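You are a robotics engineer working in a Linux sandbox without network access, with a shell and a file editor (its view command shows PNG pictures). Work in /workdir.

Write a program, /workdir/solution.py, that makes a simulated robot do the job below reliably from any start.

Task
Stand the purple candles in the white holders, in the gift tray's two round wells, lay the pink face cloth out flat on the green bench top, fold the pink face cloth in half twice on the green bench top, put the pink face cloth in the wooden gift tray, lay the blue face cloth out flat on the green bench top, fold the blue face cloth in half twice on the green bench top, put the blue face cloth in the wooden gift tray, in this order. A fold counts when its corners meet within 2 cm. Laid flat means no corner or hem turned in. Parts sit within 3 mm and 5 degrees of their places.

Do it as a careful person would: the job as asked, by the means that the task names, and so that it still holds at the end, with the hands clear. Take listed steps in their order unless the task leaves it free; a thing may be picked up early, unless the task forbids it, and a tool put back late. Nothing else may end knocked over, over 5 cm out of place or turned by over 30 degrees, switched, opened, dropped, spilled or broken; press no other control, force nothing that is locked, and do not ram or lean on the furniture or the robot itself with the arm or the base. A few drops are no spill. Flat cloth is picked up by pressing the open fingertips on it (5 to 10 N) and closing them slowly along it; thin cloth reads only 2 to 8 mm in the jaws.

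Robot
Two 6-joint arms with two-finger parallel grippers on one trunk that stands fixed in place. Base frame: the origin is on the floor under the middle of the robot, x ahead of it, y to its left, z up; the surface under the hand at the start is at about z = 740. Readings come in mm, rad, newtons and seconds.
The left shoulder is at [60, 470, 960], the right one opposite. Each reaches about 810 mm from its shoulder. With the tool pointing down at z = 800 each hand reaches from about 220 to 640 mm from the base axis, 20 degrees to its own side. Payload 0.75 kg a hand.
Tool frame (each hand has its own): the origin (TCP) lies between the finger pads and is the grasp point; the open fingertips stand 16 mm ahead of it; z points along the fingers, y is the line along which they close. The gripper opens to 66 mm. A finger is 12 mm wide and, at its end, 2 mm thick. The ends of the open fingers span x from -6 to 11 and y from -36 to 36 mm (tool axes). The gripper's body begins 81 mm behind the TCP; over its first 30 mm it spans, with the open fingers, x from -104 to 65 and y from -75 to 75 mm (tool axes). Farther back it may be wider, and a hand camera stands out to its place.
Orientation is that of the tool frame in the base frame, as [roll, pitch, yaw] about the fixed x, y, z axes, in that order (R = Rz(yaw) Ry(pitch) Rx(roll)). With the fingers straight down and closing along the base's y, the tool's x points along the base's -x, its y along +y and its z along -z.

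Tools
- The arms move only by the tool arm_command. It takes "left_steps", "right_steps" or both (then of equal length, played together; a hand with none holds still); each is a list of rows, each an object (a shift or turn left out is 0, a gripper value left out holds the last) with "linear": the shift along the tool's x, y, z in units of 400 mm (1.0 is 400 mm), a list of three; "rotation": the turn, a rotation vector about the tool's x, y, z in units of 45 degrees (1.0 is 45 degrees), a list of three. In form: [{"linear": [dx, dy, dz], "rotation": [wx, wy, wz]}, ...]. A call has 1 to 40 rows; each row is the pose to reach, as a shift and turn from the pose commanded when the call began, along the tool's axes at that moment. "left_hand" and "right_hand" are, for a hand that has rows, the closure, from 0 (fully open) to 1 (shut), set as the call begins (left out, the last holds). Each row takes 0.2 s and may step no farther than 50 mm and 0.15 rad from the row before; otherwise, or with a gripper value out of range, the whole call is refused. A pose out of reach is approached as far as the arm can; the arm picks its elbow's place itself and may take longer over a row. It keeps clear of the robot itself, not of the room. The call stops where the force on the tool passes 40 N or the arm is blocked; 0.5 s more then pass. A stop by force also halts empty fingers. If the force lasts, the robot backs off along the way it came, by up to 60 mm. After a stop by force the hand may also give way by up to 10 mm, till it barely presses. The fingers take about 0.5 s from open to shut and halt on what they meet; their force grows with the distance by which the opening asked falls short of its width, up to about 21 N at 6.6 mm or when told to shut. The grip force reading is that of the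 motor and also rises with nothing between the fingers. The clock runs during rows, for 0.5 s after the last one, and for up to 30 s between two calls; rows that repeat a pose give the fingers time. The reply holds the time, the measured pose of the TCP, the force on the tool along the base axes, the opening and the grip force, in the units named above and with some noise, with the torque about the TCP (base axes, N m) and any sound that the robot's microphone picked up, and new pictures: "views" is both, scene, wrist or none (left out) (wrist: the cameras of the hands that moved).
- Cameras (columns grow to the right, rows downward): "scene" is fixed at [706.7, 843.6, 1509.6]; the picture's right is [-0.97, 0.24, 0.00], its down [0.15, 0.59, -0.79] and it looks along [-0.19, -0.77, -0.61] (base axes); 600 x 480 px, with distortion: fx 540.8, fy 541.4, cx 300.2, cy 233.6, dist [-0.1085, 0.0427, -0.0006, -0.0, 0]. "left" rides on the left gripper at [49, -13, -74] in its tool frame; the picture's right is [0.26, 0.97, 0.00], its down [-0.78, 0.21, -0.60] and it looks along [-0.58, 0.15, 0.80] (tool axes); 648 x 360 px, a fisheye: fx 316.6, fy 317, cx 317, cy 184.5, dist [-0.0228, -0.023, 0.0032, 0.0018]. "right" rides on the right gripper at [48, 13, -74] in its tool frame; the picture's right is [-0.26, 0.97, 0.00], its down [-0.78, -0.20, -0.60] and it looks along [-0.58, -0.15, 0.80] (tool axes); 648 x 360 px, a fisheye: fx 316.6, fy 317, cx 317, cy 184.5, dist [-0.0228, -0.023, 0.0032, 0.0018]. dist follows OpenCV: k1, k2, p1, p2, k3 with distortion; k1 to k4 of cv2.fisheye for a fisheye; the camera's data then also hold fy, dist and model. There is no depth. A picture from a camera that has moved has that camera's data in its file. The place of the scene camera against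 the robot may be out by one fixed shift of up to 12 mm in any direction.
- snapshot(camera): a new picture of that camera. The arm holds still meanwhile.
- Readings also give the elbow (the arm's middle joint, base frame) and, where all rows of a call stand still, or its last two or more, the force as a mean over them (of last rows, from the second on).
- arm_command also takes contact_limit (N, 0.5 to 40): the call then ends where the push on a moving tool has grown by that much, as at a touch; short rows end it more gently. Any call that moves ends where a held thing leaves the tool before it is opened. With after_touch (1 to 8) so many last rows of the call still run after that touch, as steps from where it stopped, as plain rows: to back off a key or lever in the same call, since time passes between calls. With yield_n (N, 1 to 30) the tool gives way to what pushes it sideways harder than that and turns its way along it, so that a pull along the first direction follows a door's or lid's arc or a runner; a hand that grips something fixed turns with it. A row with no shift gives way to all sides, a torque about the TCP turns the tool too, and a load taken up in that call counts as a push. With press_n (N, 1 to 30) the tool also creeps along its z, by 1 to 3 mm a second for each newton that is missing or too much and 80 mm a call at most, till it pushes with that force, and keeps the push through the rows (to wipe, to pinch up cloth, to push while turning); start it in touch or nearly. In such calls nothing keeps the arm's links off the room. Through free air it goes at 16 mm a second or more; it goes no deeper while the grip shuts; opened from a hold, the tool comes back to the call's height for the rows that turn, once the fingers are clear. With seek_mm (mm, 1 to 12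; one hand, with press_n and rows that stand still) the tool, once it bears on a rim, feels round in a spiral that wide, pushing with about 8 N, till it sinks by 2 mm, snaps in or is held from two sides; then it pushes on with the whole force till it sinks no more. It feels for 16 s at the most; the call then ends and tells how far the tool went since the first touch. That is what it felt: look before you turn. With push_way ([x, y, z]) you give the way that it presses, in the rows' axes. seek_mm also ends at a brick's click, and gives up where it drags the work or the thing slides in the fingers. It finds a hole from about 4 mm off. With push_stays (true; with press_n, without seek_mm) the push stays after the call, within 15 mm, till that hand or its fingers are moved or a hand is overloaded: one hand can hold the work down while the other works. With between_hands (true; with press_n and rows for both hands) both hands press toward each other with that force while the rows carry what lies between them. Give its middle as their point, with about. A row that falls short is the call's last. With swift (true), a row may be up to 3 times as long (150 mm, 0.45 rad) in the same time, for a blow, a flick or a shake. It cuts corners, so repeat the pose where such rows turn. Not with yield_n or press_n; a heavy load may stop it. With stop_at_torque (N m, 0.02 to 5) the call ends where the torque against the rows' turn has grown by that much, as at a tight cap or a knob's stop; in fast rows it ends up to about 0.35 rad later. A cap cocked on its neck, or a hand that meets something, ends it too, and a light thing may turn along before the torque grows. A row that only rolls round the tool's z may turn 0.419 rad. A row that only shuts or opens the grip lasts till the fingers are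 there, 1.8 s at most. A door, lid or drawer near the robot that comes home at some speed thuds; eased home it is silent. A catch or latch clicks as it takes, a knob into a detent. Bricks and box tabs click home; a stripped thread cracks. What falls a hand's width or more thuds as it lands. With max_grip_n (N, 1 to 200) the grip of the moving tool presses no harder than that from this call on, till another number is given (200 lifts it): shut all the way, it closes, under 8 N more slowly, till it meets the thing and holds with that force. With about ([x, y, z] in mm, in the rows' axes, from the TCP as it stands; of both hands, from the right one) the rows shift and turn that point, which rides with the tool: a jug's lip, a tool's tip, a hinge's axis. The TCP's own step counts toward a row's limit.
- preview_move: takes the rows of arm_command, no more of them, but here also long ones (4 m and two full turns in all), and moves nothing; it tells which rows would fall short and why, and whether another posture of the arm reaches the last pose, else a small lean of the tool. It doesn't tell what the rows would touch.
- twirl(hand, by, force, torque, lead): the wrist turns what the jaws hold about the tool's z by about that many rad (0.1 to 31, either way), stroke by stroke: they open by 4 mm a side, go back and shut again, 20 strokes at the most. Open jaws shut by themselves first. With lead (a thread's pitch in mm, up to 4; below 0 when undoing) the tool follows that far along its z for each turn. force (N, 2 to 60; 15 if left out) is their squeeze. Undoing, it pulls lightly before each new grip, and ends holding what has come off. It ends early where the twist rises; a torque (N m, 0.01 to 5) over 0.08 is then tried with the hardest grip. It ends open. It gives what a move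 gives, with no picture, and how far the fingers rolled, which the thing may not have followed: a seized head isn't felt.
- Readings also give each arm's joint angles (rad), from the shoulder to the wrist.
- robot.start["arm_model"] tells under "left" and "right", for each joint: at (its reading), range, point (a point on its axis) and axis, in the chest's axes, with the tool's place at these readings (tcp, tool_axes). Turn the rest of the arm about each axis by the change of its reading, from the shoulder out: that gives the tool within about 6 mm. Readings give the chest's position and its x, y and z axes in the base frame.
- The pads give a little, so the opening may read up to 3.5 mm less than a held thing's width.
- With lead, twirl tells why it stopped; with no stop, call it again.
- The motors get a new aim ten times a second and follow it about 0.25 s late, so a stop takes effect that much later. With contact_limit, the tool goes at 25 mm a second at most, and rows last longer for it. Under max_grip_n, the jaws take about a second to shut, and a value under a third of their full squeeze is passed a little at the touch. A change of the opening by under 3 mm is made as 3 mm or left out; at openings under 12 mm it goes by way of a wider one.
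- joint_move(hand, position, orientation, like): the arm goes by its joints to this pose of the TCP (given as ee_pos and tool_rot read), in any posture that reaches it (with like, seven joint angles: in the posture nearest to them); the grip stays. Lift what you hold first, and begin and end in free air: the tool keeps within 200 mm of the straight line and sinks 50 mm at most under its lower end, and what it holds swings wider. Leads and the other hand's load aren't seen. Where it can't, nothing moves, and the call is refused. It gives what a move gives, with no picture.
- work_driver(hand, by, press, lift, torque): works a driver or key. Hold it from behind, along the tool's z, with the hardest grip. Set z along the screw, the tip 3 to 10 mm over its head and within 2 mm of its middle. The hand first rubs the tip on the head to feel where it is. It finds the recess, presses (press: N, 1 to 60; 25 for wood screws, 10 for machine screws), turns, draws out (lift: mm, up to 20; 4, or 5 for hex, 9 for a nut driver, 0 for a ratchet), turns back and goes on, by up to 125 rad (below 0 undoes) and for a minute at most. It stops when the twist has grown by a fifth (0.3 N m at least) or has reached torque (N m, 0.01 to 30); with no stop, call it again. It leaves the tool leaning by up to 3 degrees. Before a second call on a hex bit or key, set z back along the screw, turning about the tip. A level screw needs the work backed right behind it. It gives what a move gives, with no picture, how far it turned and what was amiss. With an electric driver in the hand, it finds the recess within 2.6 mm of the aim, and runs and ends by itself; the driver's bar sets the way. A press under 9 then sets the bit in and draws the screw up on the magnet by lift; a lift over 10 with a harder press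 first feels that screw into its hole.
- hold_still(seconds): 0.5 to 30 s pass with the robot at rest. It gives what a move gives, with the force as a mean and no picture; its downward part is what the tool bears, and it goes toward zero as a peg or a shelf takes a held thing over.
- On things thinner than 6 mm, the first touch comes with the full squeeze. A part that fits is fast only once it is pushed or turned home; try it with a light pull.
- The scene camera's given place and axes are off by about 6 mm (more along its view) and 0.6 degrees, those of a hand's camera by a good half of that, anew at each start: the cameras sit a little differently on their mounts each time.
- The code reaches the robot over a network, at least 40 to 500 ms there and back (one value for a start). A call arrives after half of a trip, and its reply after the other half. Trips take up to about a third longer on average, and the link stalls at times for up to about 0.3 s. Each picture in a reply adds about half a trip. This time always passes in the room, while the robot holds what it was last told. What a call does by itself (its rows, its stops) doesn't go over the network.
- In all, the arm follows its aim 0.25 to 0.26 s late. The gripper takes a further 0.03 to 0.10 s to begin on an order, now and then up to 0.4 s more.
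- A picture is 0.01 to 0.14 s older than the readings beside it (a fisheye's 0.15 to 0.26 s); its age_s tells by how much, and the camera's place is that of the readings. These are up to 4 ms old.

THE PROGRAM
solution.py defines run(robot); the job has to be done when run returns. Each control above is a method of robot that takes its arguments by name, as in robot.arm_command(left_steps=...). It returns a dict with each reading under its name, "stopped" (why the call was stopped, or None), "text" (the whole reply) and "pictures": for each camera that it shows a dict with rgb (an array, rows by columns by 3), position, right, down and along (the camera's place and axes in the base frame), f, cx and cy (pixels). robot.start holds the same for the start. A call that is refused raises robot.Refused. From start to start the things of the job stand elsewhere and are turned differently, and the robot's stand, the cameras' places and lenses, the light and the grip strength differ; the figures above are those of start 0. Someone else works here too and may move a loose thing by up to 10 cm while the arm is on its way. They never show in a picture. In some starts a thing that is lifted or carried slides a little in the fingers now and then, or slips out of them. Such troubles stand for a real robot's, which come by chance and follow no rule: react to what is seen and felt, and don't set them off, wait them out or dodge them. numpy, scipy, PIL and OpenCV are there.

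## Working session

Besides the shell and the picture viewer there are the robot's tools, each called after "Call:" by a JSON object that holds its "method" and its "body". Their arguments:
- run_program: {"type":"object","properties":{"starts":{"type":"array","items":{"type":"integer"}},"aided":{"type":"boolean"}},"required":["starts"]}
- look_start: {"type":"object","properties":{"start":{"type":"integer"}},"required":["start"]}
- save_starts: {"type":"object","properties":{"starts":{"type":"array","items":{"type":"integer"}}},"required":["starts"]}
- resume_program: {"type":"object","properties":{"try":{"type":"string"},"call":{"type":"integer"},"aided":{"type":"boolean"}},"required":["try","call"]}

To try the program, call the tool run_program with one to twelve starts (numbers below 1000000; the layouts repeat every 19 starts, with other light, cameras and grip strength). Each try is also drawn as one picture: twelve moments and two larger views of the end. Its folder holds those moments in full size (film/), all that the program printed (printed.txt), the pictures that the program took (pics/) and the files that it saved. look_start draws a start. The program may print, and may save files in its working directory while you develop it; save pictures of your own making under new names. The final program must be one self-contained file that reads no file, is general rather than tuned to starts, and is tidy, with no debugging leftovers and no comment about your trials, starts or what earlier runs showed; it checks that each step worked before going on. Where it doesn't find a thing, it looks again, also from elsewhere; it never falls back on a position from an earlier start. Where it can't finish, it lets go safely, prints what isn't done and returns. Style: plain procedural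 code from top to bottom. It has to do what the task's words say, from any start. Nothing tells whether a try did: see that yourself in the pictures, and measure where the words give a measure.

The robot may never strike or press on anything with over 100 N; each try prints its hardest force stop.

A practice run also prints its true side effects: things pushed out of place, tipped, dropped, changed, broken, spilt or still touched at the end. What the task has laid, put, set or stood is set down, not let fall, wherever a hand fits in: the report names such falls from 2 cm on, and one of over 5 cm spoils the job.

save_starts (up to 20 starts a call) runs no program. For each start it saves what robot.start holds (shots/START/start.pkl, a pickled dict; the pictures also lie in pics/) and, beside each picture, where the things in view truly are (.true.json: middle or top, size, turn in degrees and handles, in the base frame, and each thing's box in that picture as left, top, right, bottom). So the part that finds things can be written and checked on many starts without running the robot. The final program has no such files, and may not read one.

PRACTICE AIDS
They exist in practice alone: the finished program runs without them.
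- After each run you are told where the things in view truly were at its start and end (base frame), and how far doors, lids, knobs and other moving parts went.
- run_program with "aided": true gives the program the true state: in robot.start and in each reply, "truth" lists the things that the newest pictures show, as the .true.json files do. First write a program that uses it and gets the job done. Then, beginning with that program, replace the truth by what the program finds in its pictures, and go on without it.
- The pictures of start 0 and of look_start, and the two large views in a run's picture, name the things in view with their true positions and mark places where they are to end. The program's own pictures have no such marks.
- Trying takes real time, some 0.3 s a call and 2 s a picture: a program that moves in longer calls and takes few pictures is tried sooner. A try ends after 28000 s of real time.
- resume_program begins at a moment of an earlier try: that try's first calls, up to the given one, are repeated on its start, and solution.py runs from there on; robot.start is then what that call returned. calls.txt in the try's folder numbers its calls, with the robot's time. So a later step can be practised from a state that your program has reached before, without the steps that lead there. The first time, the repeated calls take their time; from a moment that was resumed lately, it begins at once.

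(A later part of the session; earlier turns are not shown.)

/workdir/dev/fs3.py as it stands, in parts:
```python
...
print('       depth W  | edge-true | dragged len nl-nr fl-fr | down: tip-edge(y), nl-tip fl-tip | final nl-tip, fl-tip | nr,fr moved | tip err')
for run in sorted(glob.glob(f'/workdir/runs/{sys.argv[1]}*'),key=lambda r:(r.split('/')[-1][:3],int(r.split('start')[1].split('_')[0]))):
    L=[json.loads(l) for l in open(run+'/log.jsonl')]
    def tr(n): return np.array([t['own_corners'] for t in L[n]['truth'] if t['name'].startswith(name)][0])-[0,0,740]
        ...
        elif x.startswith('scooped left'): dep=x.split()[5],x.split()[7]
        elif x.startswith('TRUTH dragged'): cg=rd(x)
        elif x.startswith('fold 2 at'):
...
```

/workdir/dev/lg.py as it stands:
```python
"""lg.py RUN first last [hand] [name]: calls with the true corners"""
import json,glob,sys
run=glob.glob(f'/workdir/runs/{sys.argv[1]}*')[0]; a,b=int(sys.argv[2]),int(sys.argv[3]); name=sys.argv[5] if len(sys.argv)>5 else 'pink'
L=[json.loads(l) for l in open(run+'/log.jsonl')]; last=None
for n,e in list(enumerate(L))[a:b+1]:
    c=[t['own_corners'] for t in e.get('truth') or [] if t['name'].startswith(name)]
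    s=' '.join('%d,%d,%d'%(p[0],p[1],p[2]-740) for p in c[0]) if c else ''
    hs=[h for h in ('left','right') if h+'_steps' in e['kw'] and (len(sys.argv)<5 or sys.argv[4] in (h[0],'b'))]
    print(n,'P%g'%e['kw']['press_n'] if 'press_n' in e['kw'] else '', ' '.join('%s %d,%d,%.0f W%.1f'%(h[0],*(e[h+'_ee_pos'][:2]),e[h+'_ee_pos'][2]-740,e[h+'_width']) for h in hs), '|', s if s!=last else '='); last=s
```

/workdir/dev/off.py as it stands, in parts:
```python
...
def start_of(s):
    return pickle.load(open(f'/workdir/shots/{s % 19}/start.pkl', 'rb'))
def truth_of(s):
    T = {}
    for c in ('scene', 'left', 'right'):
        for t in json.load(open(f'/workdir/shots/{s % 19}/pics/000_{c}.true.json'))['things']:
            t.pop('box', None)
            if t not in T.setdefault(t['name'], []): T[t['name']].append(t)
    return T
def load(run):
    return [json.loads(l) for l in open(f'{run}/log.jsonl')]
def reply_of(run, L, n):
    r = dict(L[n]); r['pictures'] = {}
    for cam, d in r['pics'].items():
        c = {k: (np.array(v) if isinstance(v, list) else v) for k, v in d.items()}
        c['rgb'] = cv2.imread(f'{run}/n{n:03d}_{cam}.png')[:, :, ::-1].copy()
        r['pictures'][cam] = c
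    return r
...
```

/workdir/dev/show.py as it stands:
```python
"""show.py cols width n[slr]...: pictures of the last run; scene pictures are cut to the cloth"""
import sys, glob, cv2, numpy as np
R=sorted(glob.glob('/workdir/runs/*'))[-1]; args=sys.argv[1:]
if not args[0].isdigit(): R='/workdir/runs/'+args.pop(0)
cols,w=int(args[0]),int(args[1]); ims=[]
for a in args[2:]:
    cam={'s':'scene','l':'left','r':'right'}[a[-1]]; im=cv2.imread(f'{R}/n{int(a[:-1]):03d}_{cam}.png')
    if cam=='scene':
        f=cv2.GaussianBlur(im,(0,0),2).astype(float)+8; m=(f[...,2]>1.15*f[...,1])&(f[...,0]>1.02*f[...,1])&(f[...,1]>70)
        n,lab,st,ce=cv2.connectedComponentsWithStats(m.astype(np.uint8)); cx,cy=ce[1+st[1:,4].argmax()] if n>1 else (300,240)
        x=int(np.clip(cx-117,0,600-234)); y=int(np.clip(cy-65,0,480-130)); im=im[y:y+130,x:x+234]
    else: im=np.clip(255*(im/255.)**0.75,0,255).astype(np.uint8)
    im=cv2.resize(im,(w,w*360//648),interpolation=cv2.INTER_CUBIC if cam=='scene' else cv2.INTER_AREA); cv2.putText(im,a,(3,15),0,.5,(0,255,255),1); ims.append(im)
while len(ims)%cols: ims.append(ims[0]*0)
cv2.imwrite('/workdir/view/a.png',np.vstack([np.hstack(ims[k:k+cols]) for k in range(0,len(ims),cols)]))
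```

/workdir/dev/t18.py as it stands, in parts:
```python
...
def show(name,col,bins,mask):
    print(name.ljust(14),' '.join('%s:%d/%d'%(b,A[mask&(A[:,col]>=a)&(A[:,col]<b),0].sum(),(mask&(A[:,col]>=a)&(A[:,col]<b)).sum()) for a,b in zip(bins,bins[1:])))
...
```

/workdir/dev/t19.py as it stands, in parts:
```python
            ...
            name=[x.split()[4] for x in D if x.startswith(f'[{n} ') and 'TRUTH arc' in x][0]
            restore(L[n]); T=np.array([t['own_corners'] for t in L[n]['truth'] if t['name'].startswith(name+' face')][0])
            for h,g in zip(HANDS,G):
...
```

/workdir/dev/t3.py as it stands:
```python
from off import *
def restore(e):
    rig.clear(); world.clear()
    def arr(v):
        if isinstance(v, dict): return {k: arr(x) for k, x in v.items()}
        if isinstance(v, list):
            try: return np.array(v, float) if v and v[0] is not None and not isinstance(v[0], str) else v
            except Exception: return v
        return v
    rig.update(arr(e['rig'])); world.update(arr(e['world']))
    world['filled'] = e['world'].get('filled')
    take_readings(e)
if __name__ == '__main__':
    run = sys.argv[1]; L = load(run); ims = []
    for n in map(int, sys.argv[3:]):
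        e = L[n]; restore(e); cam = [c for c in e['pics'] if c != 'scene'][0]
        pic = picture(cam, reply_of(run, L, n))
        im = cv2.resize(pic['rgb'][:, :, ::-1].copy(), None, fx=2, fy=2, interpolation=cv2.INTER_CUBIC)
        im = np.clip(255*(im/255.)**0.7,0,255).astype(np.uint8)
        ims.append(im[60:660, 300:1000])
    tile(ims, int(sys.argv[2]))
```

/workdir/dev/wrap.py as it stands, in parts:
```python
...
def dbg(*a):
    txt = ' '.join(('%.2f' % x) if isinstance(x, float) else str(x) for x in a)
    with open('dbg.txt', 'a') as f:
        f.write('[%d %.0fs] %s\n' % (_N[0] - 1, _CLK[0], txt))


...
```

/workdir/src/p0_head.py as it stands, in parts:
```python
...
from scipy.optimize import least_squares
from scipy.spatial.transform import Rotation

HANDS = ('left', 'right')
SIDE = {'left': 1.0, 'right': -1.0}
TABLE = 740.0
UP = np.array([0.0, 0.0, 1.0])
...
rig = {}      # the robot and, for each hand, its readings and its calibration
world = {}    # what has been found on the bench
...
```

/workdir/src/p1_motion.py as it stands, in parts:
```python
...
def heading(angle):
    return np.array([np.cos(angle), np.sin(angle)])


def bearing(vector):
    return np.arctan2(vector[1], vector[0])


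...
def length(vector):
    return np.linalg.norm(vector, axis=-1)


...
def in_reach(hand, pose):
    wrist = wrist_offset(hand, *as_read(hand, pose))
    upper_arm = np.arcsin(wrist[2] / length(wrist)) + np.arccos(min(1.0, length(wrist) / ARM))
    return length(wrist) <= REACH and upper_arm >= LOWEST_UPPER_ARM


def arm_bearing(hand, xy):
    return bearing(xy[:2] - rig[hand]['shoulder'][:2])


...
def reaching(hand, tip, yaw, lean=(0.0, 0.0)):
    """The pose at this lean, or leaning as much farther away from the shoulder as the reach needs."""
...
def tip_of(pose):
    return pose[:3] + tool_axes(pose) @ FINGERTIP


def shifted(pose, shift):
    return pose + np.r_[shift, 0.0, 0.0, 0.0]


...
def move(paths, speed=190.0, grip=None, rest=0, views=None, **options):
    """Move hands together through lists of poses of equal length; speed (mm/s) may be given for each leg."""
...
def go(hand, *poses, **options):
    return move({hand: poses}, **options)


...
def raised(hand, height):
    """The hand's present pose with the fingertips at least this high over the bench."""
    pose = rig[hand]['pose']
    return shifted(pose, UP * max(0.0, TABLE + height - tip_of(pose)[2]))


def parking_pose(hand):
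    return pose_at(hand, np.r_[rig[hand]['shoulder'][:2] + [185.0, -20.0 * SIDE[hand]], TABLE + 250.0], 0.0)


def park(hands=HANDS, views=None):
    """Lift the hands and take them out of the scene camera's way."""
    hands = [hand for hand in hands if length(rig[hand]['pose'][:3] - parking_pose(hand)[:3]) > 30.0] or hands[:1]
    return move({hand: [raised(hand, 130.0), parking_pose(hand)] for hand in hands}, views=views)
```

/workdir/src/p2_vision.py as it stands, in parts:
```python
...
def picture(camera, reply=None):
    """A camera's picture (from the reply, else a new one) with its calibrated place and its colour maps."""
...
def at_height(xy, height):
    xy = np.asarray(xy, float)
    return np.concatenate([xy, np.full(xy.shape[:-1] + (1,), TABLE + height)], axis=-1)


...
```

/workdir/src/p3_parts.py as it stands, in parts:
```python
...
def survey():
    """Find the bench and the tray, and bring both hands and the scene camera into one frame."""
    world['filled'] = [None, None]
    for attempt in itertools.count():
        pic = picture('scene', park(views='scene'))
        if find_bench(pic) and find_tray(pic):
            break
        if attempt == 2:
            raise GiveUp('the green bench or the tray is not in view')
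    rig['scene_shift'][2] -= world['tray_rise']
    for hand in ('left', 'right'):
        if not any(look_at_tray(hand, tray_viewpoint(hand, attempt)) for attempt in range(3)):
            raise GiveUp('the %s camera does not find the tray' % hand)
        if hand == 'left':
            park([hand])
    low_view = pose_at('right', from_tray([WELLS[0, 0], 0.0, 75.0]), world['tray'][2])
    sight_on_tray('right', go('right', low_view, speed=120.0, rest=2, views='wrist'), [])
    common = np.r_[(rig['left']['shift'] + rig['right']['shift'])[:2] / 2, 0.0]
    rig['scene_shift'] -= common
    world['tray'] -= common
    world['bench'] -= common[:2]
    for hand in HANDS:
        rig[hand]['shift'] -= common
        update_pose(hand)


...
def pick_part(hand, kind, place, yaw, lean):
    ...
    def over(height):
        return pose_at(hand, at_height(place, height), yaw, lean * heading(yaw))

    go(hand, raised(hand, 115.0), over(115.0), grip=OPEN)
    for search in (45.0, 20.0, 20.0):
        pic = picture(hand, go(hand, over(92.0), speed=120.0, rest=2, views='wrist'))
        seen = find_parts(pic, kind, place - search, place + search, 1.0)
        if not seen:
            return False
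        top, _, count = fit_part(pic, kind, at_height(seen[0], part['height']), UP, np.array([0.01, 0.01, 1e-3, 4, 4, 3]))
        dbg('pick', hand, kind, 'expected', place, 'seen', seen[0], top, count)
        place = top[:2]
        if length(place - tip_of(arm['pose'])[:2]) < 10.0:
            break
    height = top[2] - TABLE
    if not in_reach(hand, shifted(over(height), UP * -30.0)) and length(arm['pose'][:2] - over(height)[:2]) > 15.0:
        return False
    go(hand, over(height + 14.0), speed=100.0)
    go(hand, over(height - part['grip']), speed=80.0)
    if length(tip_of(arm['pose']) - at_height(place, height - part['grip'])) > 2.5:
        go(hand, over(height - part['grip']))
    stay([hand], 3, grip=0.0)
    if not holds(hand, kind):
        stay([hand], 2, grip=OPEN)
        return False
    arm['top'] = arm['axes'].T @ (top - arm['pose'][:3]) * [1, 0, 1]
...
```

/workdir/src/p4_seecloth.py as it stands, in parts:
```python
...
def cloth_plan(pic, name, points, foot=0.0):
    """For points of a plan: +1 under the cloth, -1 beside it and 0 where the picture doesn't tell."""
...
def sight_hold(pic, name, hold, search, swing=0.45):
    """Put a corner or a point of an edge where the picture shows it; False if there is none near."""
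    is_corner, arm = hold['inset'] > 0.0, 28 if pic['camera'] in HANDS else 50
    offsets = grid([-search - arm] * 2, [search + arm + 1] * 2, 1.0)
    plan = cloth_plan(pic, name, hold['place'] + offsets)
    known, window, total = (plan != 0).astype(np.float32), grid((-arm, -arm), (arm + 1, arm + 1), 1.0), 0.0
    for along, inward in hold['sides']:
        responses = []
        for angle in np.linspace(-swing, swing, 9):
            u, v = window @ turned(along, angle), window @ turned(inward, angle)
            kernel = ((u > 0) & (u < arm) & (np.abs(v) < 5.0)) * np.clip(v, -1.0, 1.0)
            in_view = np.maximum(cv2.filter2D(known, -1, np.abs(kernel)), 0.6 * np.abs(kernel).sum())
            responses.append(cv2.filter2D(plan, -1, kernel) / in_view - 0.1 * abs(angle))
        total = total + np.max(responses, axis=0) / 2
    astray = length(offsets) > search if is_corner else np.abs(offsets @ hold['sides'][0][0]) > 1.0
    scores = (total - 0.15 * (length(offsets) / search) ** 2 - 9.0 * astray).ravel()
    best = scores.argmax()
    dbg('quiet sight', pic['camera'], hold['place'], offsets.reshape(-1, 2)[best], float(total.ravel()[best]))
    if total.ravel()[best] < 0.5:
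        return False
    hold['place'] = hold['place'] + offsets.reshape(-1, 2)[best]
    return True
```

```bash
cd /workdir/dev && python3 - <<'E'
from off import *
for s in range(19):
    T=truth_of(s)
    f=lambda n:[np.array(t.get('centre',t.get('top',[0,0]))[:2]).astype(int).tolist() for t in T.get(n,[])][:1]
    yc=T['green bench top'][0]['top'][1]
    g=lambda n:[np.array(t['corners'])[:,:2] for t in T[n] if 'corners' in t]
    b=g('blue face cloth'); p=g('pink face cloth')
    h=lambda b:(b[0].min(0).astype(int),b[0].max(0).astype(int)) if b else None
    print(s,'yc',yc,'pink',h(p),'blue',h(b),'tray',f('wooden gift tray'), 'cam', np.round(start_of(s)['pictures']['scene']['position']))
E
python3 t17.py | awk '{printf "%s; ", $0} NR%2==0{print ""}' | cut -c1-200 | head -90
```

```text
0 yc -5.0 pink (array([279, 201]), array([458, 385])) blue (array([578, 137]), array([654, 311])) tray [[526, -290]] cam [ 707.  844. 1510.]
1 yc -5.0 pink (array([306, 211]), array([469, 395])) blue (array([522, 199]), array([641, 403])) tray [[526, -290]] cam [ 793.  869. 1444.]
2 yc 95.0 pink (array([353, 278]), array([509, 442])) blue (array([551, 296]), array([616, 495])) tray [[526, -190]] cam [ 777.  738. 1712.]
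3 yc -5.0 pink (array([280, 179]), array([441, 378])) blue (array([578, 123]), array([647, 315])) tray [[526, -290]] cam [ 514.  698. 1699.]
4 yc 95.0 pink (array([311, 257]), array([492, 414])) blue (array([573, 289]), array([638, 486])) tray [[526, -190]] cam [ 794. -773. 1400.]
5 yc -5.0 pink (array([312, 192]), array([487, 404])) blue (array([595, 188]), array([639, 383])) tray [[526, -290]] cam [ 711. -950. 1945.]
6 yc -5.0 pink (array([320, 199]), array([499, 381])) blue (array([588, 153]), array([656, 354])) tray [[526, -290]] cam [ 595.  799. 1541.]
7 yc -5.0 pink (array([294, 199]), array([446, 375])) blue (array([462, 119]), array([616, 285])) tray [[526, -290]] cam [ 697. -679. 1659.]
8 yc 95.0 pink (array([304, 294]), array([484, 504])) blue (array([603, 209]), array([671, 418])) tray [[526, -190]] cam [ 767. -645. 1592.]
9 yc 95.0 pink (array([281, 268]), array([443, 457])) blue (array([508, 274]), array([550, 468])) tray [[526, -190]] cam [ 516. 1056. 1898.]
10 yc 45.0 pink (array([329, 267]), array([492, 419])) blue (array([546, 161]), array([624, 373])) tray [[526, -240]] cam [ 676. -611. 1688.]
11 yc -5.0 pink (array([338, 141]), array([508, 349])) blue (array([597, 171]), array([681, 362])) tray [[526, -290]] cam [ 689.  844. 1450.]
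12 yc -55.0 pink (array([310, 153]), array([496, 375])) blue (array([538,  66]), array([648, 273])) tray [[526, -340]] cam [ 496.  854. 1471.]
13 yc -5.0 pink (array([321, 160]), array([492, 406])) blue (array([587, 146]), array([639, 354])) tray [[526, -290]] cam [ 698. -604. 1751.]
14 yc -5.0 pink (array([265, 248]), array([427, 422])) blue (array([591, 174]), array([678, 350])) tray [[526, -290]] cam [ 542.  844. 1509.]
15 yc -5.0 pink (array([341, 207]), array([529, 346])) blue (array([529, 147]), array([619, 350])) tray [[526, -290]] cam [  587. -1146.  1707.]
16 yc 95.0 pink (array([270, 257]), array([463, 499])) blue (array([511, 268]), array([626, 442])) tray [[526, -190]] cam [ 709. -775. 1469.]
17 yc -5.0 pink (array([286, 188]), array([450, 345])) blue (array([516, 197]), array([640, 364])) tray [[526, -290]] cam [ 509. -624. 1777.]
18 yc -5.0 pink (array([322, 181]), array([484, 403])) blue (array([604, 178]), array([640, 375])) tray [[526, -290]] cam [ 645.  639. 1752.]
134; _start0 115 start 0.44 -> 0.46 L [6] [6.0]; 
_start0 125 L 0.46 -> 0.45 same [8, 5] [2.4, 0.0]; _start0 133 same 0.45 -> 0.47 L [29] [3.6]; 
_start0 143 L 0.47 -> 1.00 LR [4, 4] [2.7, 3.3]; _start0 195 start 0.20 -> 0.20 same [26] []; 
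_start0 198 same 0.20 -> 0.29 L [35] [3.9]; _start0 207 L 0.29 -> 0.45 L [18] [2.7]; 
_start0 217 L 0.45 -> 0.44 same [43, 5] [0.0, 2.7]; _start0 225 same 0.44 -> 0.56 L [5] [5.7]; 
_start0 235 L 0.56 -> 0.67 L [6, 4] [3.0, 2.1]; _start0 249 L 0.67 -> 0.83 LR [47, 4] [5.7, 6.0]; 
_start0 260 LR 0.83 -> 0.83 same [4, 4] []; _start0 262 same 0.83 -> 0.95 LR [34, 5] [3.0, 3.3]; 
_start0 273 LR 0.95 -> 1.00 LR [6, 5] [2.7, 3.9]; _start1 90 start 0.40 -> 0.52 L [12] [3.0]; 
_start1 100 L 0.52 -> 1.00 LR [4, 2] [2.7, 2.4]; _start1 152 start 0.25 -> 0.35 L [40] [7.8]; 
_start1 162 L 0.35 -> 0.58 LR [77, 59] [4.5, 4.2]; _start1 173 LR 0.58 -> 0.58 same [2, 1] []; 
_start1 176 same 0.58 -> 0.58 same [3, 2] []; _start1 179 same 0.58 -> 0.51 L [3] [4.0]; 
_start1 189 L 0.51 -> 0.75 LR [4, 51] [5.0, 5.0]; _start1 200 LR 0.75 -> 0.79 LR [2, 66] [4.2, 4.2]; 
_start1 211 LR 0.79 -> 1.00 LR [1, 70] [2.6, 2.9]; start11 116 start 0.41 -> 0.41 same [93, 87] []; 
start11 119 same 0.41 -> 0.51 L [6] [2.6]; start11 129 L 0.51 -> 0.91 LR [5, 62] [2.2, 3.7]; 
start11 140 LR 0.91 -> 0.93 same [2, 6] [2.2, 0.0]; start11 148 same 0.93 -> 1.00 LR [6, 8] [3.3, 2.2]; 
start11 200 start 0.20 -> 0.36 L [27] [3.3]; start11 210 L 0.36 -> 0.36 LR [104, 34] [2.6, 4.8]; 
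start11 221 LR 0.36 -> 0.40 LR [28, 40] [4.4, 4.1]; start11 232 LR 0.40 -> 0.44 LR [104, 49] [4.4, 2.6]; 
start11 243 LR 0.44 -> 0.43 LR [101, 42] [3.7, 3.0]; start11 254 LR 0.43 -> 0.42 LR [95, 43] [4.4, 3.3]; 
start11 265 LR 0.42 -> 0.43 same [6] [0.0]; start11 273 same 0.43 -> 0.43 same [77, 6] [0.0, 1.5]; 
start11 281 same 0.43 -> 0.44 same [49] [0.0]; start11 289 same 0.44 -> 0.45 L [7] [2.6]; 
start11 299 L 0.45 -> 0.67 LR [73, 80] [3.7, 3.3]; start11 310 LR 0.67 -> 1.00 LR [6, 11] [2.6, 3.0]; 
start12 90 start 0.44 -> 0.34 L [0] [2.8]; start12 100 L 0.34 -> 0.34 same [7, 47] [2.4, 0.0]; 
start12 108 same 0.34 -> 0.42 L [68] [4.5]; start12 118 L 0.42 -> 0.42 same [68, 26] []; 
start12 120 same 0.42 -> 0.52 L [2] [3.8]; start12 130 L 0.52 -> 0.52 same [24, 69] []; 
start12 133 same 0.52 -> 0.52 same [3, 35] []; start12 135 same 0.52 -> 0.71 L [15] [2.8]; 
start12 145 L 0.71 -> 0.97 LR [7, 6] [2.8, 2.4]; start12 178 LR 0.54 -> 0.96 LR [10, 17] [4.9, 2.1]; 
start12 189 LR 0.96 -> 0.79 LR [100, 4] [2.8, 2.8]; _start4 203 start 0.43 -> 0.60 L [10] [2.5]; 
_start4 213 L 0.60 -> 0.76 LR [86, 8] [3.2, 3.2]; _start4 224 LR 0.76 -> 1.00 LR [20, 15] [2.5, 1.8]; 
_start4 235 LR 1.00 -> 1.00 LR [13, 29] [3.4, 3.1]; _start4 246 LR 1.00 -> 1.00 LR [10, 10] [4.0, 2.3]; 
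_start4 266 same 1.00 -> 1.00 LR [12, 12] [2.4, 2.8]; _start4 277 LR 1.00 -> 1.00 LR [16, 6] [2.4, 1.6]; 
_start4 288 LR 1.00 -> 1.00 same [8] []; _start4 290 same 1.00 -> 1.00 LR [9, 18] [2.8, 2.6]; 
_start4 301 LR 1.00 -> 0.99 same [19, 9] [0.0, 3.5]; _start4 309 same 0.99 -> 0.99 same [14] []; 
_start4 311 same 0.99 -> 0.99 same [12, 27] []; _start5 98 start 0.43 -> 0.43 L [65] [3.2]; 
_start5 108 L 0.43 -> 0.43 same [104] [0.0]; _start5 116 same 0.43 -> 0.65 LR [48, 65] [4.2, 3.8]; 
_start5 127 LR 0.65 -> 0.67 LR [33, 114] [4.2, 4.2]; _start5 138 LR 0.67 -> 0.66 LR [31, 109] [4.4, 4.6]; 
_start5 149 LR 0.66 -> 0.67 LR [49, 115] [4.2, 4.0]; _start5 160 LR 0.67 -> 0.51 L [36] [3.0]; 
_start5 170 L 0.51 -> 0.41 L [76] [4.9]; _start5 180 L 0.41 -> 0.41 same [18, 7] []; 
_start5 182 same 0.41 -> 0.49 L [5] [2.5]; _start5 192 L 0.49 -> 0.41 L [7] [4.6]; 
_start5 202 L 0.41 -> 0.41 same [3] [3.8]; _start5 211 same 0.41 -> 0.44 L [2] [3.2]; 
_start6 110 start 0.43 -> 0.51 L [4] [3.9]; _start6 120 L 0.51 -> 0.92 LR [5, 55] [2.2, 2.5]; 
_start6 131 LR 0.92 -> 1.00 LR [4, 4] [2.5, 2.5]; _start6 183 start 0.21 -> 0.39 L [18] [4.5]; 
_start6 193 L 0.39 -> 0.40 same [89, 2] [4.5, 0.0]; _start6 201 same 0.40 -> 0.42 L [90] [2.5]; 
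_start6 211 L 0.42 -> 0.42 same [93, 93] []; _start6 213 same 0.42 -> 0.89 LR [98, 53] [3.9, 3.9]; 
_start6 224 LR 0.89 -> 1.00 LR [5, 5] [3.6, 1.7]; _start7 103 start 0.41 -> 0.46 L [13] [2.9]; 
_start7 113 L 0.46 -> 0.98 LR [4, 8] [2.5, 1.8]; _start7 165 start 0.30 -> 0.33 L [46] [4.0]; 
_start7 175 L 0.33 -> 0.33 same [2] [2.2]; _start7 184 same 0.33 -> 0.33 same [2] [2.2]; 
_start7 193 same 0.33 -> 0.68 L [6, 4] [2.2, 1.4]; _start7 208 L 0.68 -> 1.00 LR [2, 1] [2.5, 2.5]; 
_start8 124 start 0.44 -> 0.54 L [60] [3.4]; _start8 134 L 0.54 -> 0.63 LR [81, 114] [5.9, 2.2]; 
_start8 145 LR 0.63 -> 0.99 LR [11, 5] [2.5, 2.5]; _start8 193 LR 0.33 -> 0.57 L [7] [3.6]; 
_start8 203 L 0.57 -> 0.70 LR [105, 17] [3.4, 8.4]; _start8 214 LR 0.70 -> 0.48 L [8, 12] [2.2, 1.4]; 
_start8 228 L 0.48 -> 0.49 same [10, 18] [0.0, 0.0]; _start8 236 same 0.49 -> 0.73 L [9] [2.5]; 
_start8 246 L 0.73 -> 0.73 same [54, 5] [0.0, 2.5]; _start8 254 same 0.73 -> 0.79 LR [12, 22] [2.8, 2.2]; 
_start9 177 start 0.41 -> 0.42 same [2] [0.0]; _start9 185 same 0.42 -> 0.58 L [1] [7.2]; 
_start9 195 L 0.58 -> 0.58 same [103, 33] []; _start9 197 same 0.58 -> 0.46 L [4] [5.6]; 
_start9 207 L 0.46 -> 0.46 same [78, 6] []; _start9 209 same 0.46 -> 0.46 same [78, 6] []; 
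_start9 211 same 0.46 -> 0.64 L [4] [5.6]; _start9 221 L 0.64 -> 0.57 L [2] [4.0]; 
_start9 231 L 0.57 -> 0.30 L [6, 2] [4.4, 2.8]; _start9 246 L 0.30 -> 0.68 LR [60, 74] [4.6, 3.6]; 
_start9 257 LR 0.68 -> 0.69 same [33] [0.0]; _start9 265 same 0.69 -> 0.56 L [35] [2.8]; 
_start9 275 L 0.56 -> 1.00 LR [2, 2] [2.8, 1.8]; 
```

```bash
cd /workdir && grep -n "TRUTH arc\|TRUTH down\|fold 2 at\|over tray" runs/029_start1/dbg.txt runs/029_start6/dbg.txt | cut -c1-120; python3 dev/lg.py 029_start6 142 182 b | cut -c1-170
```

```text
runs/029_start1/dbg.txt:133:[118 218s] TRUTH arc pink 298,-160,9 378,-171,56 381,74,62 318,96,3 sides [81, 245, 67, 257]
runs/029_start1/dbg.txt:135:[119 220s] TRUTH down pink 282,-159,9 312,-169,15 345,65,19 322,95,3 sides [32, 236, 38, 257
runs/029_start1/dbg.txt:147:[134 256s] fold 2 at [348.2 123.  764.7] [ 2.   1.4 -0.3] W 6.60 edge [331.6  86.9] gathered
runs/029_start1/dbg.txt:157:[147 284s] over tray W 10.60
runs/029_start1/dbg.txt:237:[229 506s] TRUTH arc blue 351,-163,62 380,71,64 325,103,4 285,-152,6 sides [236, 64, 258, 67
runs/029_start1/dbg.txt:239:[230 509s] TRUTH down blue 293,-154,19 341,63,19 326,104,4 280,-151,6 sides [222, 44, 259, 1
runs/029_start1/dbg.txt:251:[245 540s] fold 2 at [356.1 128.6 763.8] [ 1.3  1.2 -1.2] W 6.10 edge [339.4  94.9] gathered
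runs/029_start1/dbg.txt:260:[258 569s] over tray W 9.10
runs/029_start6/dbg.txt:154:[149 292s] TRUTH arc pink 331,-170,6 399,-162,71 377,82,59 308,86,3 sides [68, 245, 69, 257]
runs/029_start6/dbg.txt:156:[150 294s] TRUTH down pink 329,-171,6 351,-177,26 326,66,18 307,86,3 sides [23, 244, 28, 258
runs/029_start6/dbg.txt:169:[165 332s] fold 2 at [367.8  92.3 764.2] [ 1.5  1.1 -0.8] W 7.00 edge [354.9  66.8] gathered
runs/029_start6/dbg.txt:179:[178 362s] over tray W 10.10
runs/029_start6/dbg.txt:242:[242 540s] TRUTH arc blue 332,88,8 301,-167,10 370,-186,54 401,62,57 sides [257, 72, 250, 74
runs/029_start6/dbg.txt:244:[243 543s] TRUTH down blue 331,88,8 298,-166,10 307,-182,14 349,65,24 sides [256, 18, 251, 2
runs/029_start6/dbg.txt:256:[258 578s] fold 2 at [356.4 110.1 765. ] [ 1.9  1.8 -0. ] W 4.50 edge [339.8  80.9] gathered
runs/029_start6/dbg.txt:265:[271 610s] over tray W 10.40
142  l 245,446,269 W40.3 r 257,-446,273 W40.3 | 301,-169,8 554,-149,14 534,108,3 282,86,3
143  l 536,123,121 W30.5 r 554,-177,120 W30.2 | =
144  l 532,103,62 W30.5 r 554,-143,63 W30.2 | =
145  l 530,88,19 W30.5 r 554,-127,21 W30.2 | 301,-169,8 555,-149,9 536,106,3 282,86,3
146 P6.5 l 531,88,19 W30.8 r 555,-127,19 W30.5 | 301,-169,7 556,-149,8 536,105,3 282,86,3
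147 P6.5 l 531,85,19 W2.5 r 554,-125,20 W2.8 | 316,-170,6 557,-145,13 531,96,4 293,86,3
148  l 547,87,21 W2.5 r 570,-125,22 W2.5 | 331,-170,6 573,-145,15 549,97,6 308,86,3
149  l 377,69,74 W2.5 r 397,-141,76 W2.5 | 331,-170,6 399,-162,71 377,82,59 308,86,3
150  l 326,53,33 W2.5 r 349,-155,31 W2.5 | 329,-171,6 351,-177,26 326,66,18 307,86,3
151  l 326,51,33 W30.5 r 349,-155,30 W30.5 | 325,-167,7 338,-179,21 313,69,29 308,86,3
152  l 326,53,75 W30.5 r 351,-158,77 W30.5 | 325,-167,7 333,-180,11 305,72,18 308,86,3
153  l 244,444,268 W30.5 r 254,-448,271 W30.5 | =
154  l 278,134,118 W30.5 | =
155  l 317,103,57 W30.5 | =
156  l 363,99,59 W30.5 | =
157  l 354,78,21 W45.6 | =
158 P5.5 l 354,78,21 W45.6 | =
159 P5.5 l 358,72,20 W32.2 | 323,-161,7 332,-172,10 309,76,17 315,90,3
160 P5.5 l 359,71,20 W23.2 | 323,-161,7 332,-172,10 310,79,16 320,93,3
161 P5.5 l 358,68,20 W15.7 | 323,-161,7 332,-172,10 309,78,18 321,93,3
162 P5.5 l 361,65,20 W8.1 | 323,-161,7 332,-172,10 314,79,19 328,92,3
163  l 359,308,29 W7.3 | 301,79,7 308,67,11 311,317,24 329,328,3
164  l 362,121,70 W7.0 | 302,79,7 309,67,11 308,114,61 324,158,70
165  l 366,80,38 W7.0 | 301,78,5 309,66,8 312,73,30 327,114,38
166  l 366,80,38 W26.0 | 301,79,5 309,66,8 312,70,24 319,73,38
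167  l 367,50,97 W26.0 | 301,79,4 309,66,7 312,69,13 318,68,27
168  l 244,448,276 W26.0 | =
169  r 302,-6,112 W30.5 | =
170  r 327,48,59 W30.5 | =
171  r 386,42,55 W30.5 | =
172  r 361,83,25 W50.7 | 301,79,4 309,66,7 312,69,13 319,68,27
173 P5.5 r 361,83,25 W50.7 | 302,79,4 309,67,7 312,69,13 319,68,27
174 P5.5 r 365,87,28 W37.5 | 306,78,4 316,66,7 318,69,14 323,70,32
175 P5.5 r 367,93,23 W27.7 | 313,79,3 325,69,4 326,71,11 330,73,34
176 P5.5 r 370,95,22 W22.7 | 320,76,3 332,68,3 330,71,13 334,72,34
177 P5.5 r 372,96,18 W10.4 | 326,75,3 337,69,3 333,72,20 338,83,46
178  r 598,-267,159 W10.1 | 549,-288,146 560,-294,145 554,-287,166 561,-273,192
179  r 597,-322,37 W9.8 | 552,-348,21 561,-351,23 555,-343,47 561,-325,70
180  r 597,-322,37 W33.9 | 554,-356,9 558,-355,18 557,-353,34 557,-346,54
181  r 596,-364,108 W33.9 | 540,-365,8 547,-359,14 551,-358,20 557,-355,30
182  r 252,-448,285 W33.9 | =
```

```bash
cd /workdir && python3 dev/show.py 029_start6 3 520 149l 149r 164l 242l 242r 179r
```

```text
(no output)
```

View /workdir/view/a.png

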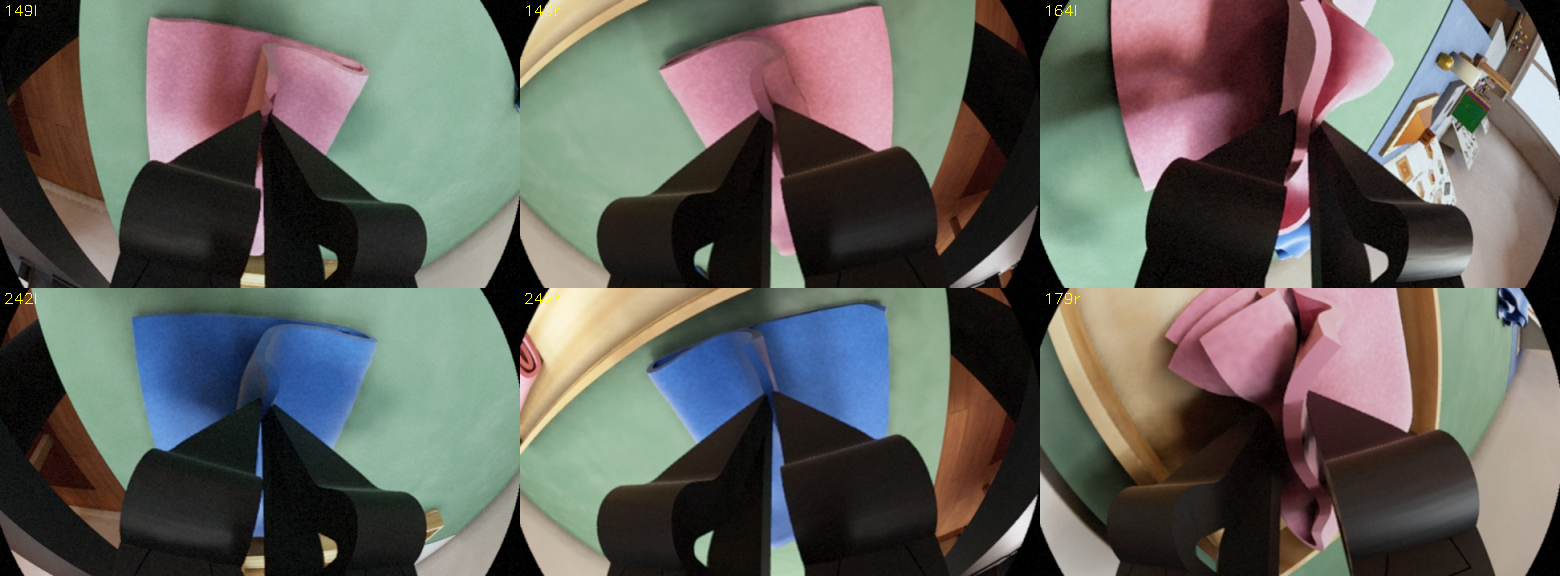

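```bash
cd /workdir && cat > dev/f2.py <<'E'
"""f2.py RUNPREFIX: stages of fold 2 from the truth"""
import sys, glob, re, json, numpy as np
np.set_printoptions(precision=0, suppress=True, linewidth=200)
for run in sorted(glob.glob(f'/workdir/runs/{sys.argv[1]}*')):
    D=open(run+'/dbg.txt').read().split('\n'); L=[json.loads(l) for l in open(run+'/log.jsonl')]
    for k,l in enumerate(D):
        if 'fold 2 at' not in l: continue
        n=int(l[1:].split()[0]); t=[x for x in D[:k] if ' tail ' in x][-1]; name=[x for x in D[:k] if 'TRUTH' in x][-1].split()[4]
        nums=lambda s:[float(v) for v in re.findall(r'-?\d+\.?\d*',s)]
        start=nums(t.split('tip')[1]); tail=nums(t.split('tail')[1])[:2]; end=nums(l.split('at')[1])[:3]; edge=nums(l.split('edge')[1])[:2]
        T=lambda j:[t for t in L[j]['truth'] if t['name'].startswith(name+' face')][0]
        c0=np.array(T(n-2)['own_corners']); o=np.argsort(c0[:,1]); r=o[:2][np.argsort(c0[o[:2],2])]; lf=o[2:][np.argsort(-c0[o[2:],2])]
        out='%s %3d'%(run[-7:],n)
        ty=c0[r,1].mean()
        out+=' tail(nr,fr) %s scene %+.0f wrist %+.0f | true g %.0f held y %s z %s | end-tail %.0f |'%(c0[r,1]-ty,tail[1]-ty,edge[1]-ty,260-(start[1]-ty),c0[lf,1]-start[1],c0[lf,2]-start[2],end[1]-ty)
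        for j in (n,n+1,n+2):
            c=np.array(T(j)['own_corners']); b=np.array(T(j)['corners']); cr=np.sort(b[:,1])[2:]
            out+=' cr %s e %s'%(cr-c[r,1].mean(),c[lf,1]-c[r,1].mean())
        print(re.sub(r'\. +|\.\]',lambda m:']' if ']' in m.group() else ',',out).replace('[ ','[').replace('[ ','['))
E
python3 dev/f2.py 029; python3 dev/f2.py 028 2>&1 | tail -12
```

```text
_start0 177 tail(nr,fr) [5,-5] scene -9 wrist -9 | true g 37 held y [20,31] z [18,2] | end-tail 14 | cr [107,112] e [-10,24] cr [106,111] e [-14,-14] cr [107,112] e [-19,-19]
_start0 307 tail(nr,fr) [5,-5] scene -9 wrist -9 | true g 40 held y [24,34] z [9,5] | end-tail 24 | cr [120,128] e [14,40] cr [120,130] e [10,7] cr [120,130] e [9,6]
_start1 134 tail(nr,fr) [2,-2] scene -4 wrist -4 | true g 40 held y [9,34] z [24,-6] | end-tail 32 | cr [124,135] e [26,43] cr [126,138] e [26,28] cr [130,138] e [26,28]
_start1 245 tail(nr,fr) [2,-2] scene -16 wrist -8 | true g 43 held y [20,35] z [22,-1] | end-tail 26 | cr [114,128] e [12,40] cr [116,128] e [10,14] cr [119,129] e [9,12]
start11 182 tail(nr,fr) [6,-6] scene +1 wrist +1 | true g 42 held y [24,38] z [12,-4] | end-tail 44 | cr [125,126] e [19,51] cr [128,131] e [20,19] cr [127,131] e [20,16]
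start11 344 tail(nr,fr) [0,0] scene -8 wrist -8 | true g 46 held y [20,38] z [9,-4] | end-tail 29 | cr [108,118] e [10,42] cr [110,120] e [8,4] cr [112,120] e [8,2]
_start6 165 tail(nr,fr) [6,-6] scene -6 wrist -6 | true g 30 held y [14,25] z [10,-11] | end-tail 19 | cr [122,123] e [1,42] cr [122,122] e [-2,0] cr [122,122] e [-4,-4]
_start6 258 tail(nr,fr) [4,-4] scene -7 wrist -7 | true g 37 held y [22,19] z [18,15] | end-tail 22 | cr [111,125] e [6,12] cr [111,125] e [2,9] cr [110,124] e [0,8]
_start7 147 tail(nr,fr) [6,-6] scene -2 wrist -1 | true g 32 held y [10,26] z [11,-3] | end-tail 30 | cr [118,128] e [22,50] cr [118,129] e [21,12] cr [118,129] e [21,11]
_start7 242 tail(nr,fr) [6,-6] scene -0 wrist -0 | true g 25 held y [7,17] z [14,-1] | end-tail 25 | cr [126,132] e [16,36] cr [118,134] e [12,18] cr [118,134] e [10,14]
_start8 179 tail(nr,fr) [-14,14] scene +40 wrist +41 | true g 11 held y [-13,12] z [22,0] | end-tail 85 | cr [142,150] e [68,94] cr [148,158] e [64,60] cr [148,158] e [62,58]
_start2  25 tail(nr,fr) [2,-2] scene -9 wrist -4 | true g 37 held y [16,34] z [22,4] | end-tail 30 | cr [122,126] e [8,34] cr [122,127] e [5,8] cr [122,127] e [2,5]
```

```bash
cd /workdir && cp -r src src_029 && python3 - <<'E'
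import re
def sub(path, a, b, n=1):
    s=open(path).read(); assert s.count(a)>=1, (path,a); open(path,'w').write(s.replace(a,b) if n==0 else s.replace(a,b,n))
p='src/p1_motion.py'
sub(p,'''    pose = rig[hand]['pose']
    return shifted(pose, UP * max(0.0, TABLE + height - tip_of(pose)[2]))
''','''    pose = rig[hand]['pose']
    tip = tip_of(pose)
    return pose if tip[2] >= TABLE + height else reaching(hand, at_height(tip[:2], height), pose[3], pose[4:])
''')
sub(p,'''    hands = [hand for hand in hands if length(rig[hand]['pose'][:3] - parking_pose(hand)[:3]) > 30.0] or hands[:1]
    return move({hand: [raised(hand, 130.0), parking_pose(hand)] for hand in hands}, views=views)
''','''    def away():
        return [hand for hand in hands if length(rig[hand]['pose'][:3] - parking_pose(hand)[:3]) > 45.0]

    reply = move({hand: [raised(hand, 130.0), parking_pose(hand)] for hand in away() or hands[:1]}, views=views)
    for height in (130.0, 60.0):
        for hand in away():
            reply = go(hand, raised(hand, height), parking_pose(hand), views=views)
    return reply
''')
p='src/p3_parts.py'
sub(p,'''        place = top[:2]
        if length(''','''        place = top[:2]
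        if not in_reach(hand, shifted(over(part['height']), np.r_[-12.0 * heading(arm_bearing(hand, place)), 0.0])):
            return False
        if length(''')
sub(p,'''    if not in_reach(hand, shifted(over(height), UP * -30.0)) and length(arm['pose'][:2] - over(height)[:2]) > 15.0:
        return False
''','')
sub(p,'''    rig['scene_shift'][2] -= world['tray_rise']
''','''    rig['scene_shift'][2] -= world['tray_rise']
    world['eye'] = pic['position']
''')
p='src/p4_seecloth.py'
sub(p,'''            kernel = ((u > 0) & (u < arm) & (np.abs(v) < 5.0)) * np.clip(v, -1.0, 1.0)
            in_view = np.maximum(cv2.filter2D(known, -1, np.abs(kernel)), 0.6 * np.abs(kernel).sum())
            responses.append(cv2.filter2D(plan, -1, kernel) / in_view - 0.1 * abs(angle))
''','''            strips = [((u > 0) & (u < arm) & (np.abs(v) < 5.0)) * np.clip(sign * v, 0.0, 1.0) for sign in (1, -1)]
            inner, outer = (strip / strip.sum() for strip in strips)
            in_view = np.minimum(cv2.filter2D(known, -1, inner), cv2.filter2D(known, -1, outer))
            contrast = np.minimum(cv2.filter2D(plan, -1, inner - outer) / 2, in_view)
            responses.append(contrast / np.maximum(in_view, 0.6) - 0.1 * abs(angle))
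''')
open(p,'a').write('''def sight_edge(pic, name, start, end, inward, search, foot=0.0):
    """The ends of the cloth's straight edge that runs near the line from start to end; None if it doesn't show."""
    shares, offsets = np.linspace(0.0, 1.0, 24), np.arange(-search - 5.0, search + 5.0, 0.5)
    plan = cloth_plan(pic, name, np.linspace(start, end, len(shares))[:, None] + offsets[:, None] * inward, foot)
    steps = cv2.filter2D(plan, -1, np.sign(np.arange(-10.0, 11.0))[None] / 20)[:, 10:-10]
    found = steps.max(axis=1) > 0.62
    if found.sum() < 8:
        return None
    slope, offset = theilslopes(offsets[10:-10][steps.argmax(axis=1)][found], shares[found], method='joint')[:2]
    return start + offset * inward, end + (offset + slope) * inward


''')
sub('src/p0_head.py','from scipy.spatial.transform import Rotation\n','from scipy.spatial.transform import Rotation\nfrom scipy.stats import theilslopes\n')
E
python3 -c "
import scipy; print(scipy.__version__)
from scipy.stats import theilslopes; print(theilslopes([1,2,3.1],[0,1,2],method='joint')[:2])"; cat dev/t3.py | head -30; cat dev/t19.py
```

```text
1.16.1
(np.float64(1.05), np.float64(1.0))
from off import *
def restore(e):
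    rig.clear(); world.clear()
    def arr(v):
        if isinstance(v, dict): return {k: arr(x) for k, x in v.items()}
        if isinstance(v, list):
            try: return np.array(v, float) if v and v[0] is not None and not isinstance(v[0], str) else v
            except Exception: return v
        return v
    rig.update(arr(e['rig'])); world.update(arr(e['world']))
    world['filled'] = e['world'].get('filled')
    take_readings(e)
if __name__ == '__main__':
    run = sys.argv[1]; L = load(run); ims = []
    for n in map(int, sys.argv[3:]):
        e = L[n]; restore(e); cam = [c for c in e['pics'] if c != 'scene'][0]
        pic = picture(cam, reply_of(run, L, n))
        im = cv2.resize(pic['rgb'][:, :, ::-1].copy(), None, fx=2, fy=2, interpolation=cv2.INTER_CUBIC)
        im = np.clip(255*(im/255.)**0.7,0,255).astype(np.uint8)
        ims.append(im[60:660, 300:1000])
    tile(ims, int(sys.argv[2]))
from t3 import *
import re
ims=[]
for run in sorted(glob.glob('../runs/029_*')):
    L=load(run); D=open(run+'/dbg.txt').read().split('\n')
    for l in D:
        if 'goals' in l and len(ims)<24:
            n=int(l[1:].split()[0]); G=[np.array([float(v) for v in a.split(',')]) for a in re.findall(r'\(\[([-\d., ]+)\]\)',l)]
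            name=[x.split()[4] for x in D if x.startswith(f'[{n} ') and 'TRUTH arc' in x][0]
            restore(L[n]); T=np.array([t['own_corners'] for t in L[n]['truth'] if t['name'].startswith(name+' face')][0])
            for h,g in zip(HANDS,G):
                pic=picture(h,reply_of(run,L,n)); c=T[length(T[:,:2]-g).argmin()] if 0 else min(T,key=lambda p:length(p[:2]-g)+3*(p[2]-740)); low=c[:2]-[50,60]; P=grid(low,low+[170,120],0.6)
                im=plan_view(pic,pic['rgb'][:,:,::-1].astype(np.float32),P,3.0).astype(np.uint8); pl=cloth_plan(pic,name,P)
                im[pl==0]//=2
                for cn in cv2.findContours((pl>0).astype(np.uint8),cv2.RETR_LIST,cv2.CHAIN_APPROX_NONE)[0]: cv2.polylines(im,[cn],True,(255,255,255),1)
                f=lambda p:(int((p[1]-low[1])/.6),int((p[0]-low[0])/.6)); cv2.circle(im,f(g),4,(0,255,255),1); cv2.circle(im,f(c),4,(0,0,255),1); cv2.putText(im,f'{run[-3:]} {n}{h[0]}',(2,12),0,.45,(0,255,255)); ims.append(im)
tile(ims,8)
```

```bash
cd /workdir/dev && cat > t20.py <<'E'
from t3 import *
import re
for run in sorted(glob.glob('../runs/029_*')):
    L=load(run); D=open(run+'/dbg.txt').read().split('\n')
    for l in D:
        if 'goals' in l:
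            n=int(l[1:].split()[0]); G=[np.array([float(v) for v in a.split(',')]) for a in re.findall(r'\(\[([-\d., ]+)\]\)',l)]
            name=[x.split()[4] for x in D if x.startswith(f'[{n} ') and 'TRUTH arc' in x][0]
            restore(L[n]); T=np.array([t['own_corners'] for t in L[n]['truth'] if t['name'].startswith(name+' face')][0]); out=''
            for h,g in zip(HANDS,G):
                pic=picture(h,reply_of(run,L,n)); c=min(T,key=lambda p:length(p[:2]-g)+3*(p[2]-740))
                f,s=np.array([1.,0]),np.array([0,-SIDE[h]]); hold={'place':c[:2]+[4,-4],'sides':[(s,f),(f,s)],'inset':17.}
                ok=sight_hold(pic,name,hold,26,0.2); out+=' %s old %s new %s %s'%(h,g-c[:2],hold['place']-c[:2],ok)
            print(run[-7:],n,out)
        if 'TRUTH dragged' in l:
            n=int(l[1:].split()[0]); name=l.split()[4]; restore(L[n]); pic=picture('scene',reply_of(run,L,n))
            t=[t for t in L[n]['truth'] if t['name'].startswith(name+' face')][0]; c=np.array(t['own_corners'])[:,:2]; b=np.array(t['corners'])[:,:2]
            tip=tip_of(rig['left']['pose'])[:2]; ax=np.array([0,1.]); fw=np.array([1.,0])
            e=sight_edge(pic,name,tip-200*ax+85*fw,tip-40*ax+85*fw,-fw,40,3.0); e2=sight_edge(pic,name,tip-200*ax-50*fw,tip-40*ax-50*fw,fw,40,0.0)
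            b=b[np.argsort(b[:,0])[2:]]; b=b[np.argsort(b[:,1])]; c=c[np.argsort(c[:,1])]; cn=c[2:].mean(0)-c[:2].mean(0)
            g=lambda e:None if e is None else round(float(np.degrees(bearing(e[1]-e[0]))),1)
            print('      dragged: far edge',g(e),'near edge',g(e2),'truth far',g(b),'near',g([c[:2].mean(0),c[2:].mean(0)]), 'cam y',int(pic['position'][1]))
E
python3 t20.py
```

```text
_start0 161  left old [ 2.6 -4.8] new [ 3. -5.] True right old [-0.2  1.5] new [0. 2.] True
      dragged: far edge 83.8 near edge 78.4 truth far 84.9 near 82.9 cam y 836
_start0 291  left old [-0.2 -7.8] new [ 0. -8.] True right old [-1.3  2.5] new [-2.  3.] True
      dragged: far edge 83.8 near edge 76.9 truth far 86.4 near 82.6 cam y 836
_start1 118  left old [-1.1 -9.5] new [ -1. -11.] True right old [ 4.2 -2.7] new [ 4. -3.] True
      dragged: far edge 85.9 near edge 84.8 truth far 87.1 near 84.3 cam y 875
_start1 229  left old [ -2.7 -12.3] new [ -4. -16.] True right old [ 3.6 -3.8] new [ 4. -3.] True
      dragged: far edge 81.8 near edge 83.8 truth far 84.0 near 81.0 cam y 875
start11 166  left old [-2.2  3.2] new [-2.  3.] True right old [5.4 3.8] new [5. 6.] True
      dragged: far edge 90.0 near edge 79.8 truth far 90.4 near 86.2 cam y 849
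start11 328  left old [-1.2  4.4] new [-1.  4.] True right old [ 4.1 12.4] new [ 4. 12.] True
      dragged: far edge 85.3 near edge 87.3 truth far 87.1 near 84.0 cam y 849
start12 163  left old [-3.  -7.8] new [ -4. -11.] True right old [-4.8  2. ] new [-5.  2.] True
_start6 149  left old [ 0.9 -1.2] new [ 1. -1.] True right old [-2.6  2. ] new [-3.  2.] True
      dragged: far edge 87.9 near edge 74.0 truth far 90.0 near 86.4 cam y 798
_start6 242  left old [ 1.6 -0.2] new [ 1. -1.] True right old [-4.4  0.7] new [-3. -1.] True
      dragged: far edge 83.4 near edge 65.9 truth far 85.8 near 82.4 cam y 798
_start7 131  left old [ -1.7 -27.4] new [ -2. -27.] True right old [-5.7 -5.2] new [-5. -6.] True
      dragged: far edge 84.5 near edge 83.8 truth far 86.4 near 82.5 cam y -672
_start7 226  left old [-1.1 -2.1] new [-2. -3.] True right old [-7.1 -4.8] new [-7. -4.] True
      dragged: far edge 87.3 near edge 85.9 truth far 88.2 near 85.5 cam y -672
_start8 163  left old [  0.5 -12.2] new [  0. -14.] True right old [ 13.4 -10.1] new [ 14. -10.] True
      dragged: far edge 86.8 near edge 82.6 truth far 88.2 near 85.3 cam y -648
_start9 293  left old [ 2.6 -2. ] new [ 1. -4.] True right old [1.4 0. ] new [2. 0.] True
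```

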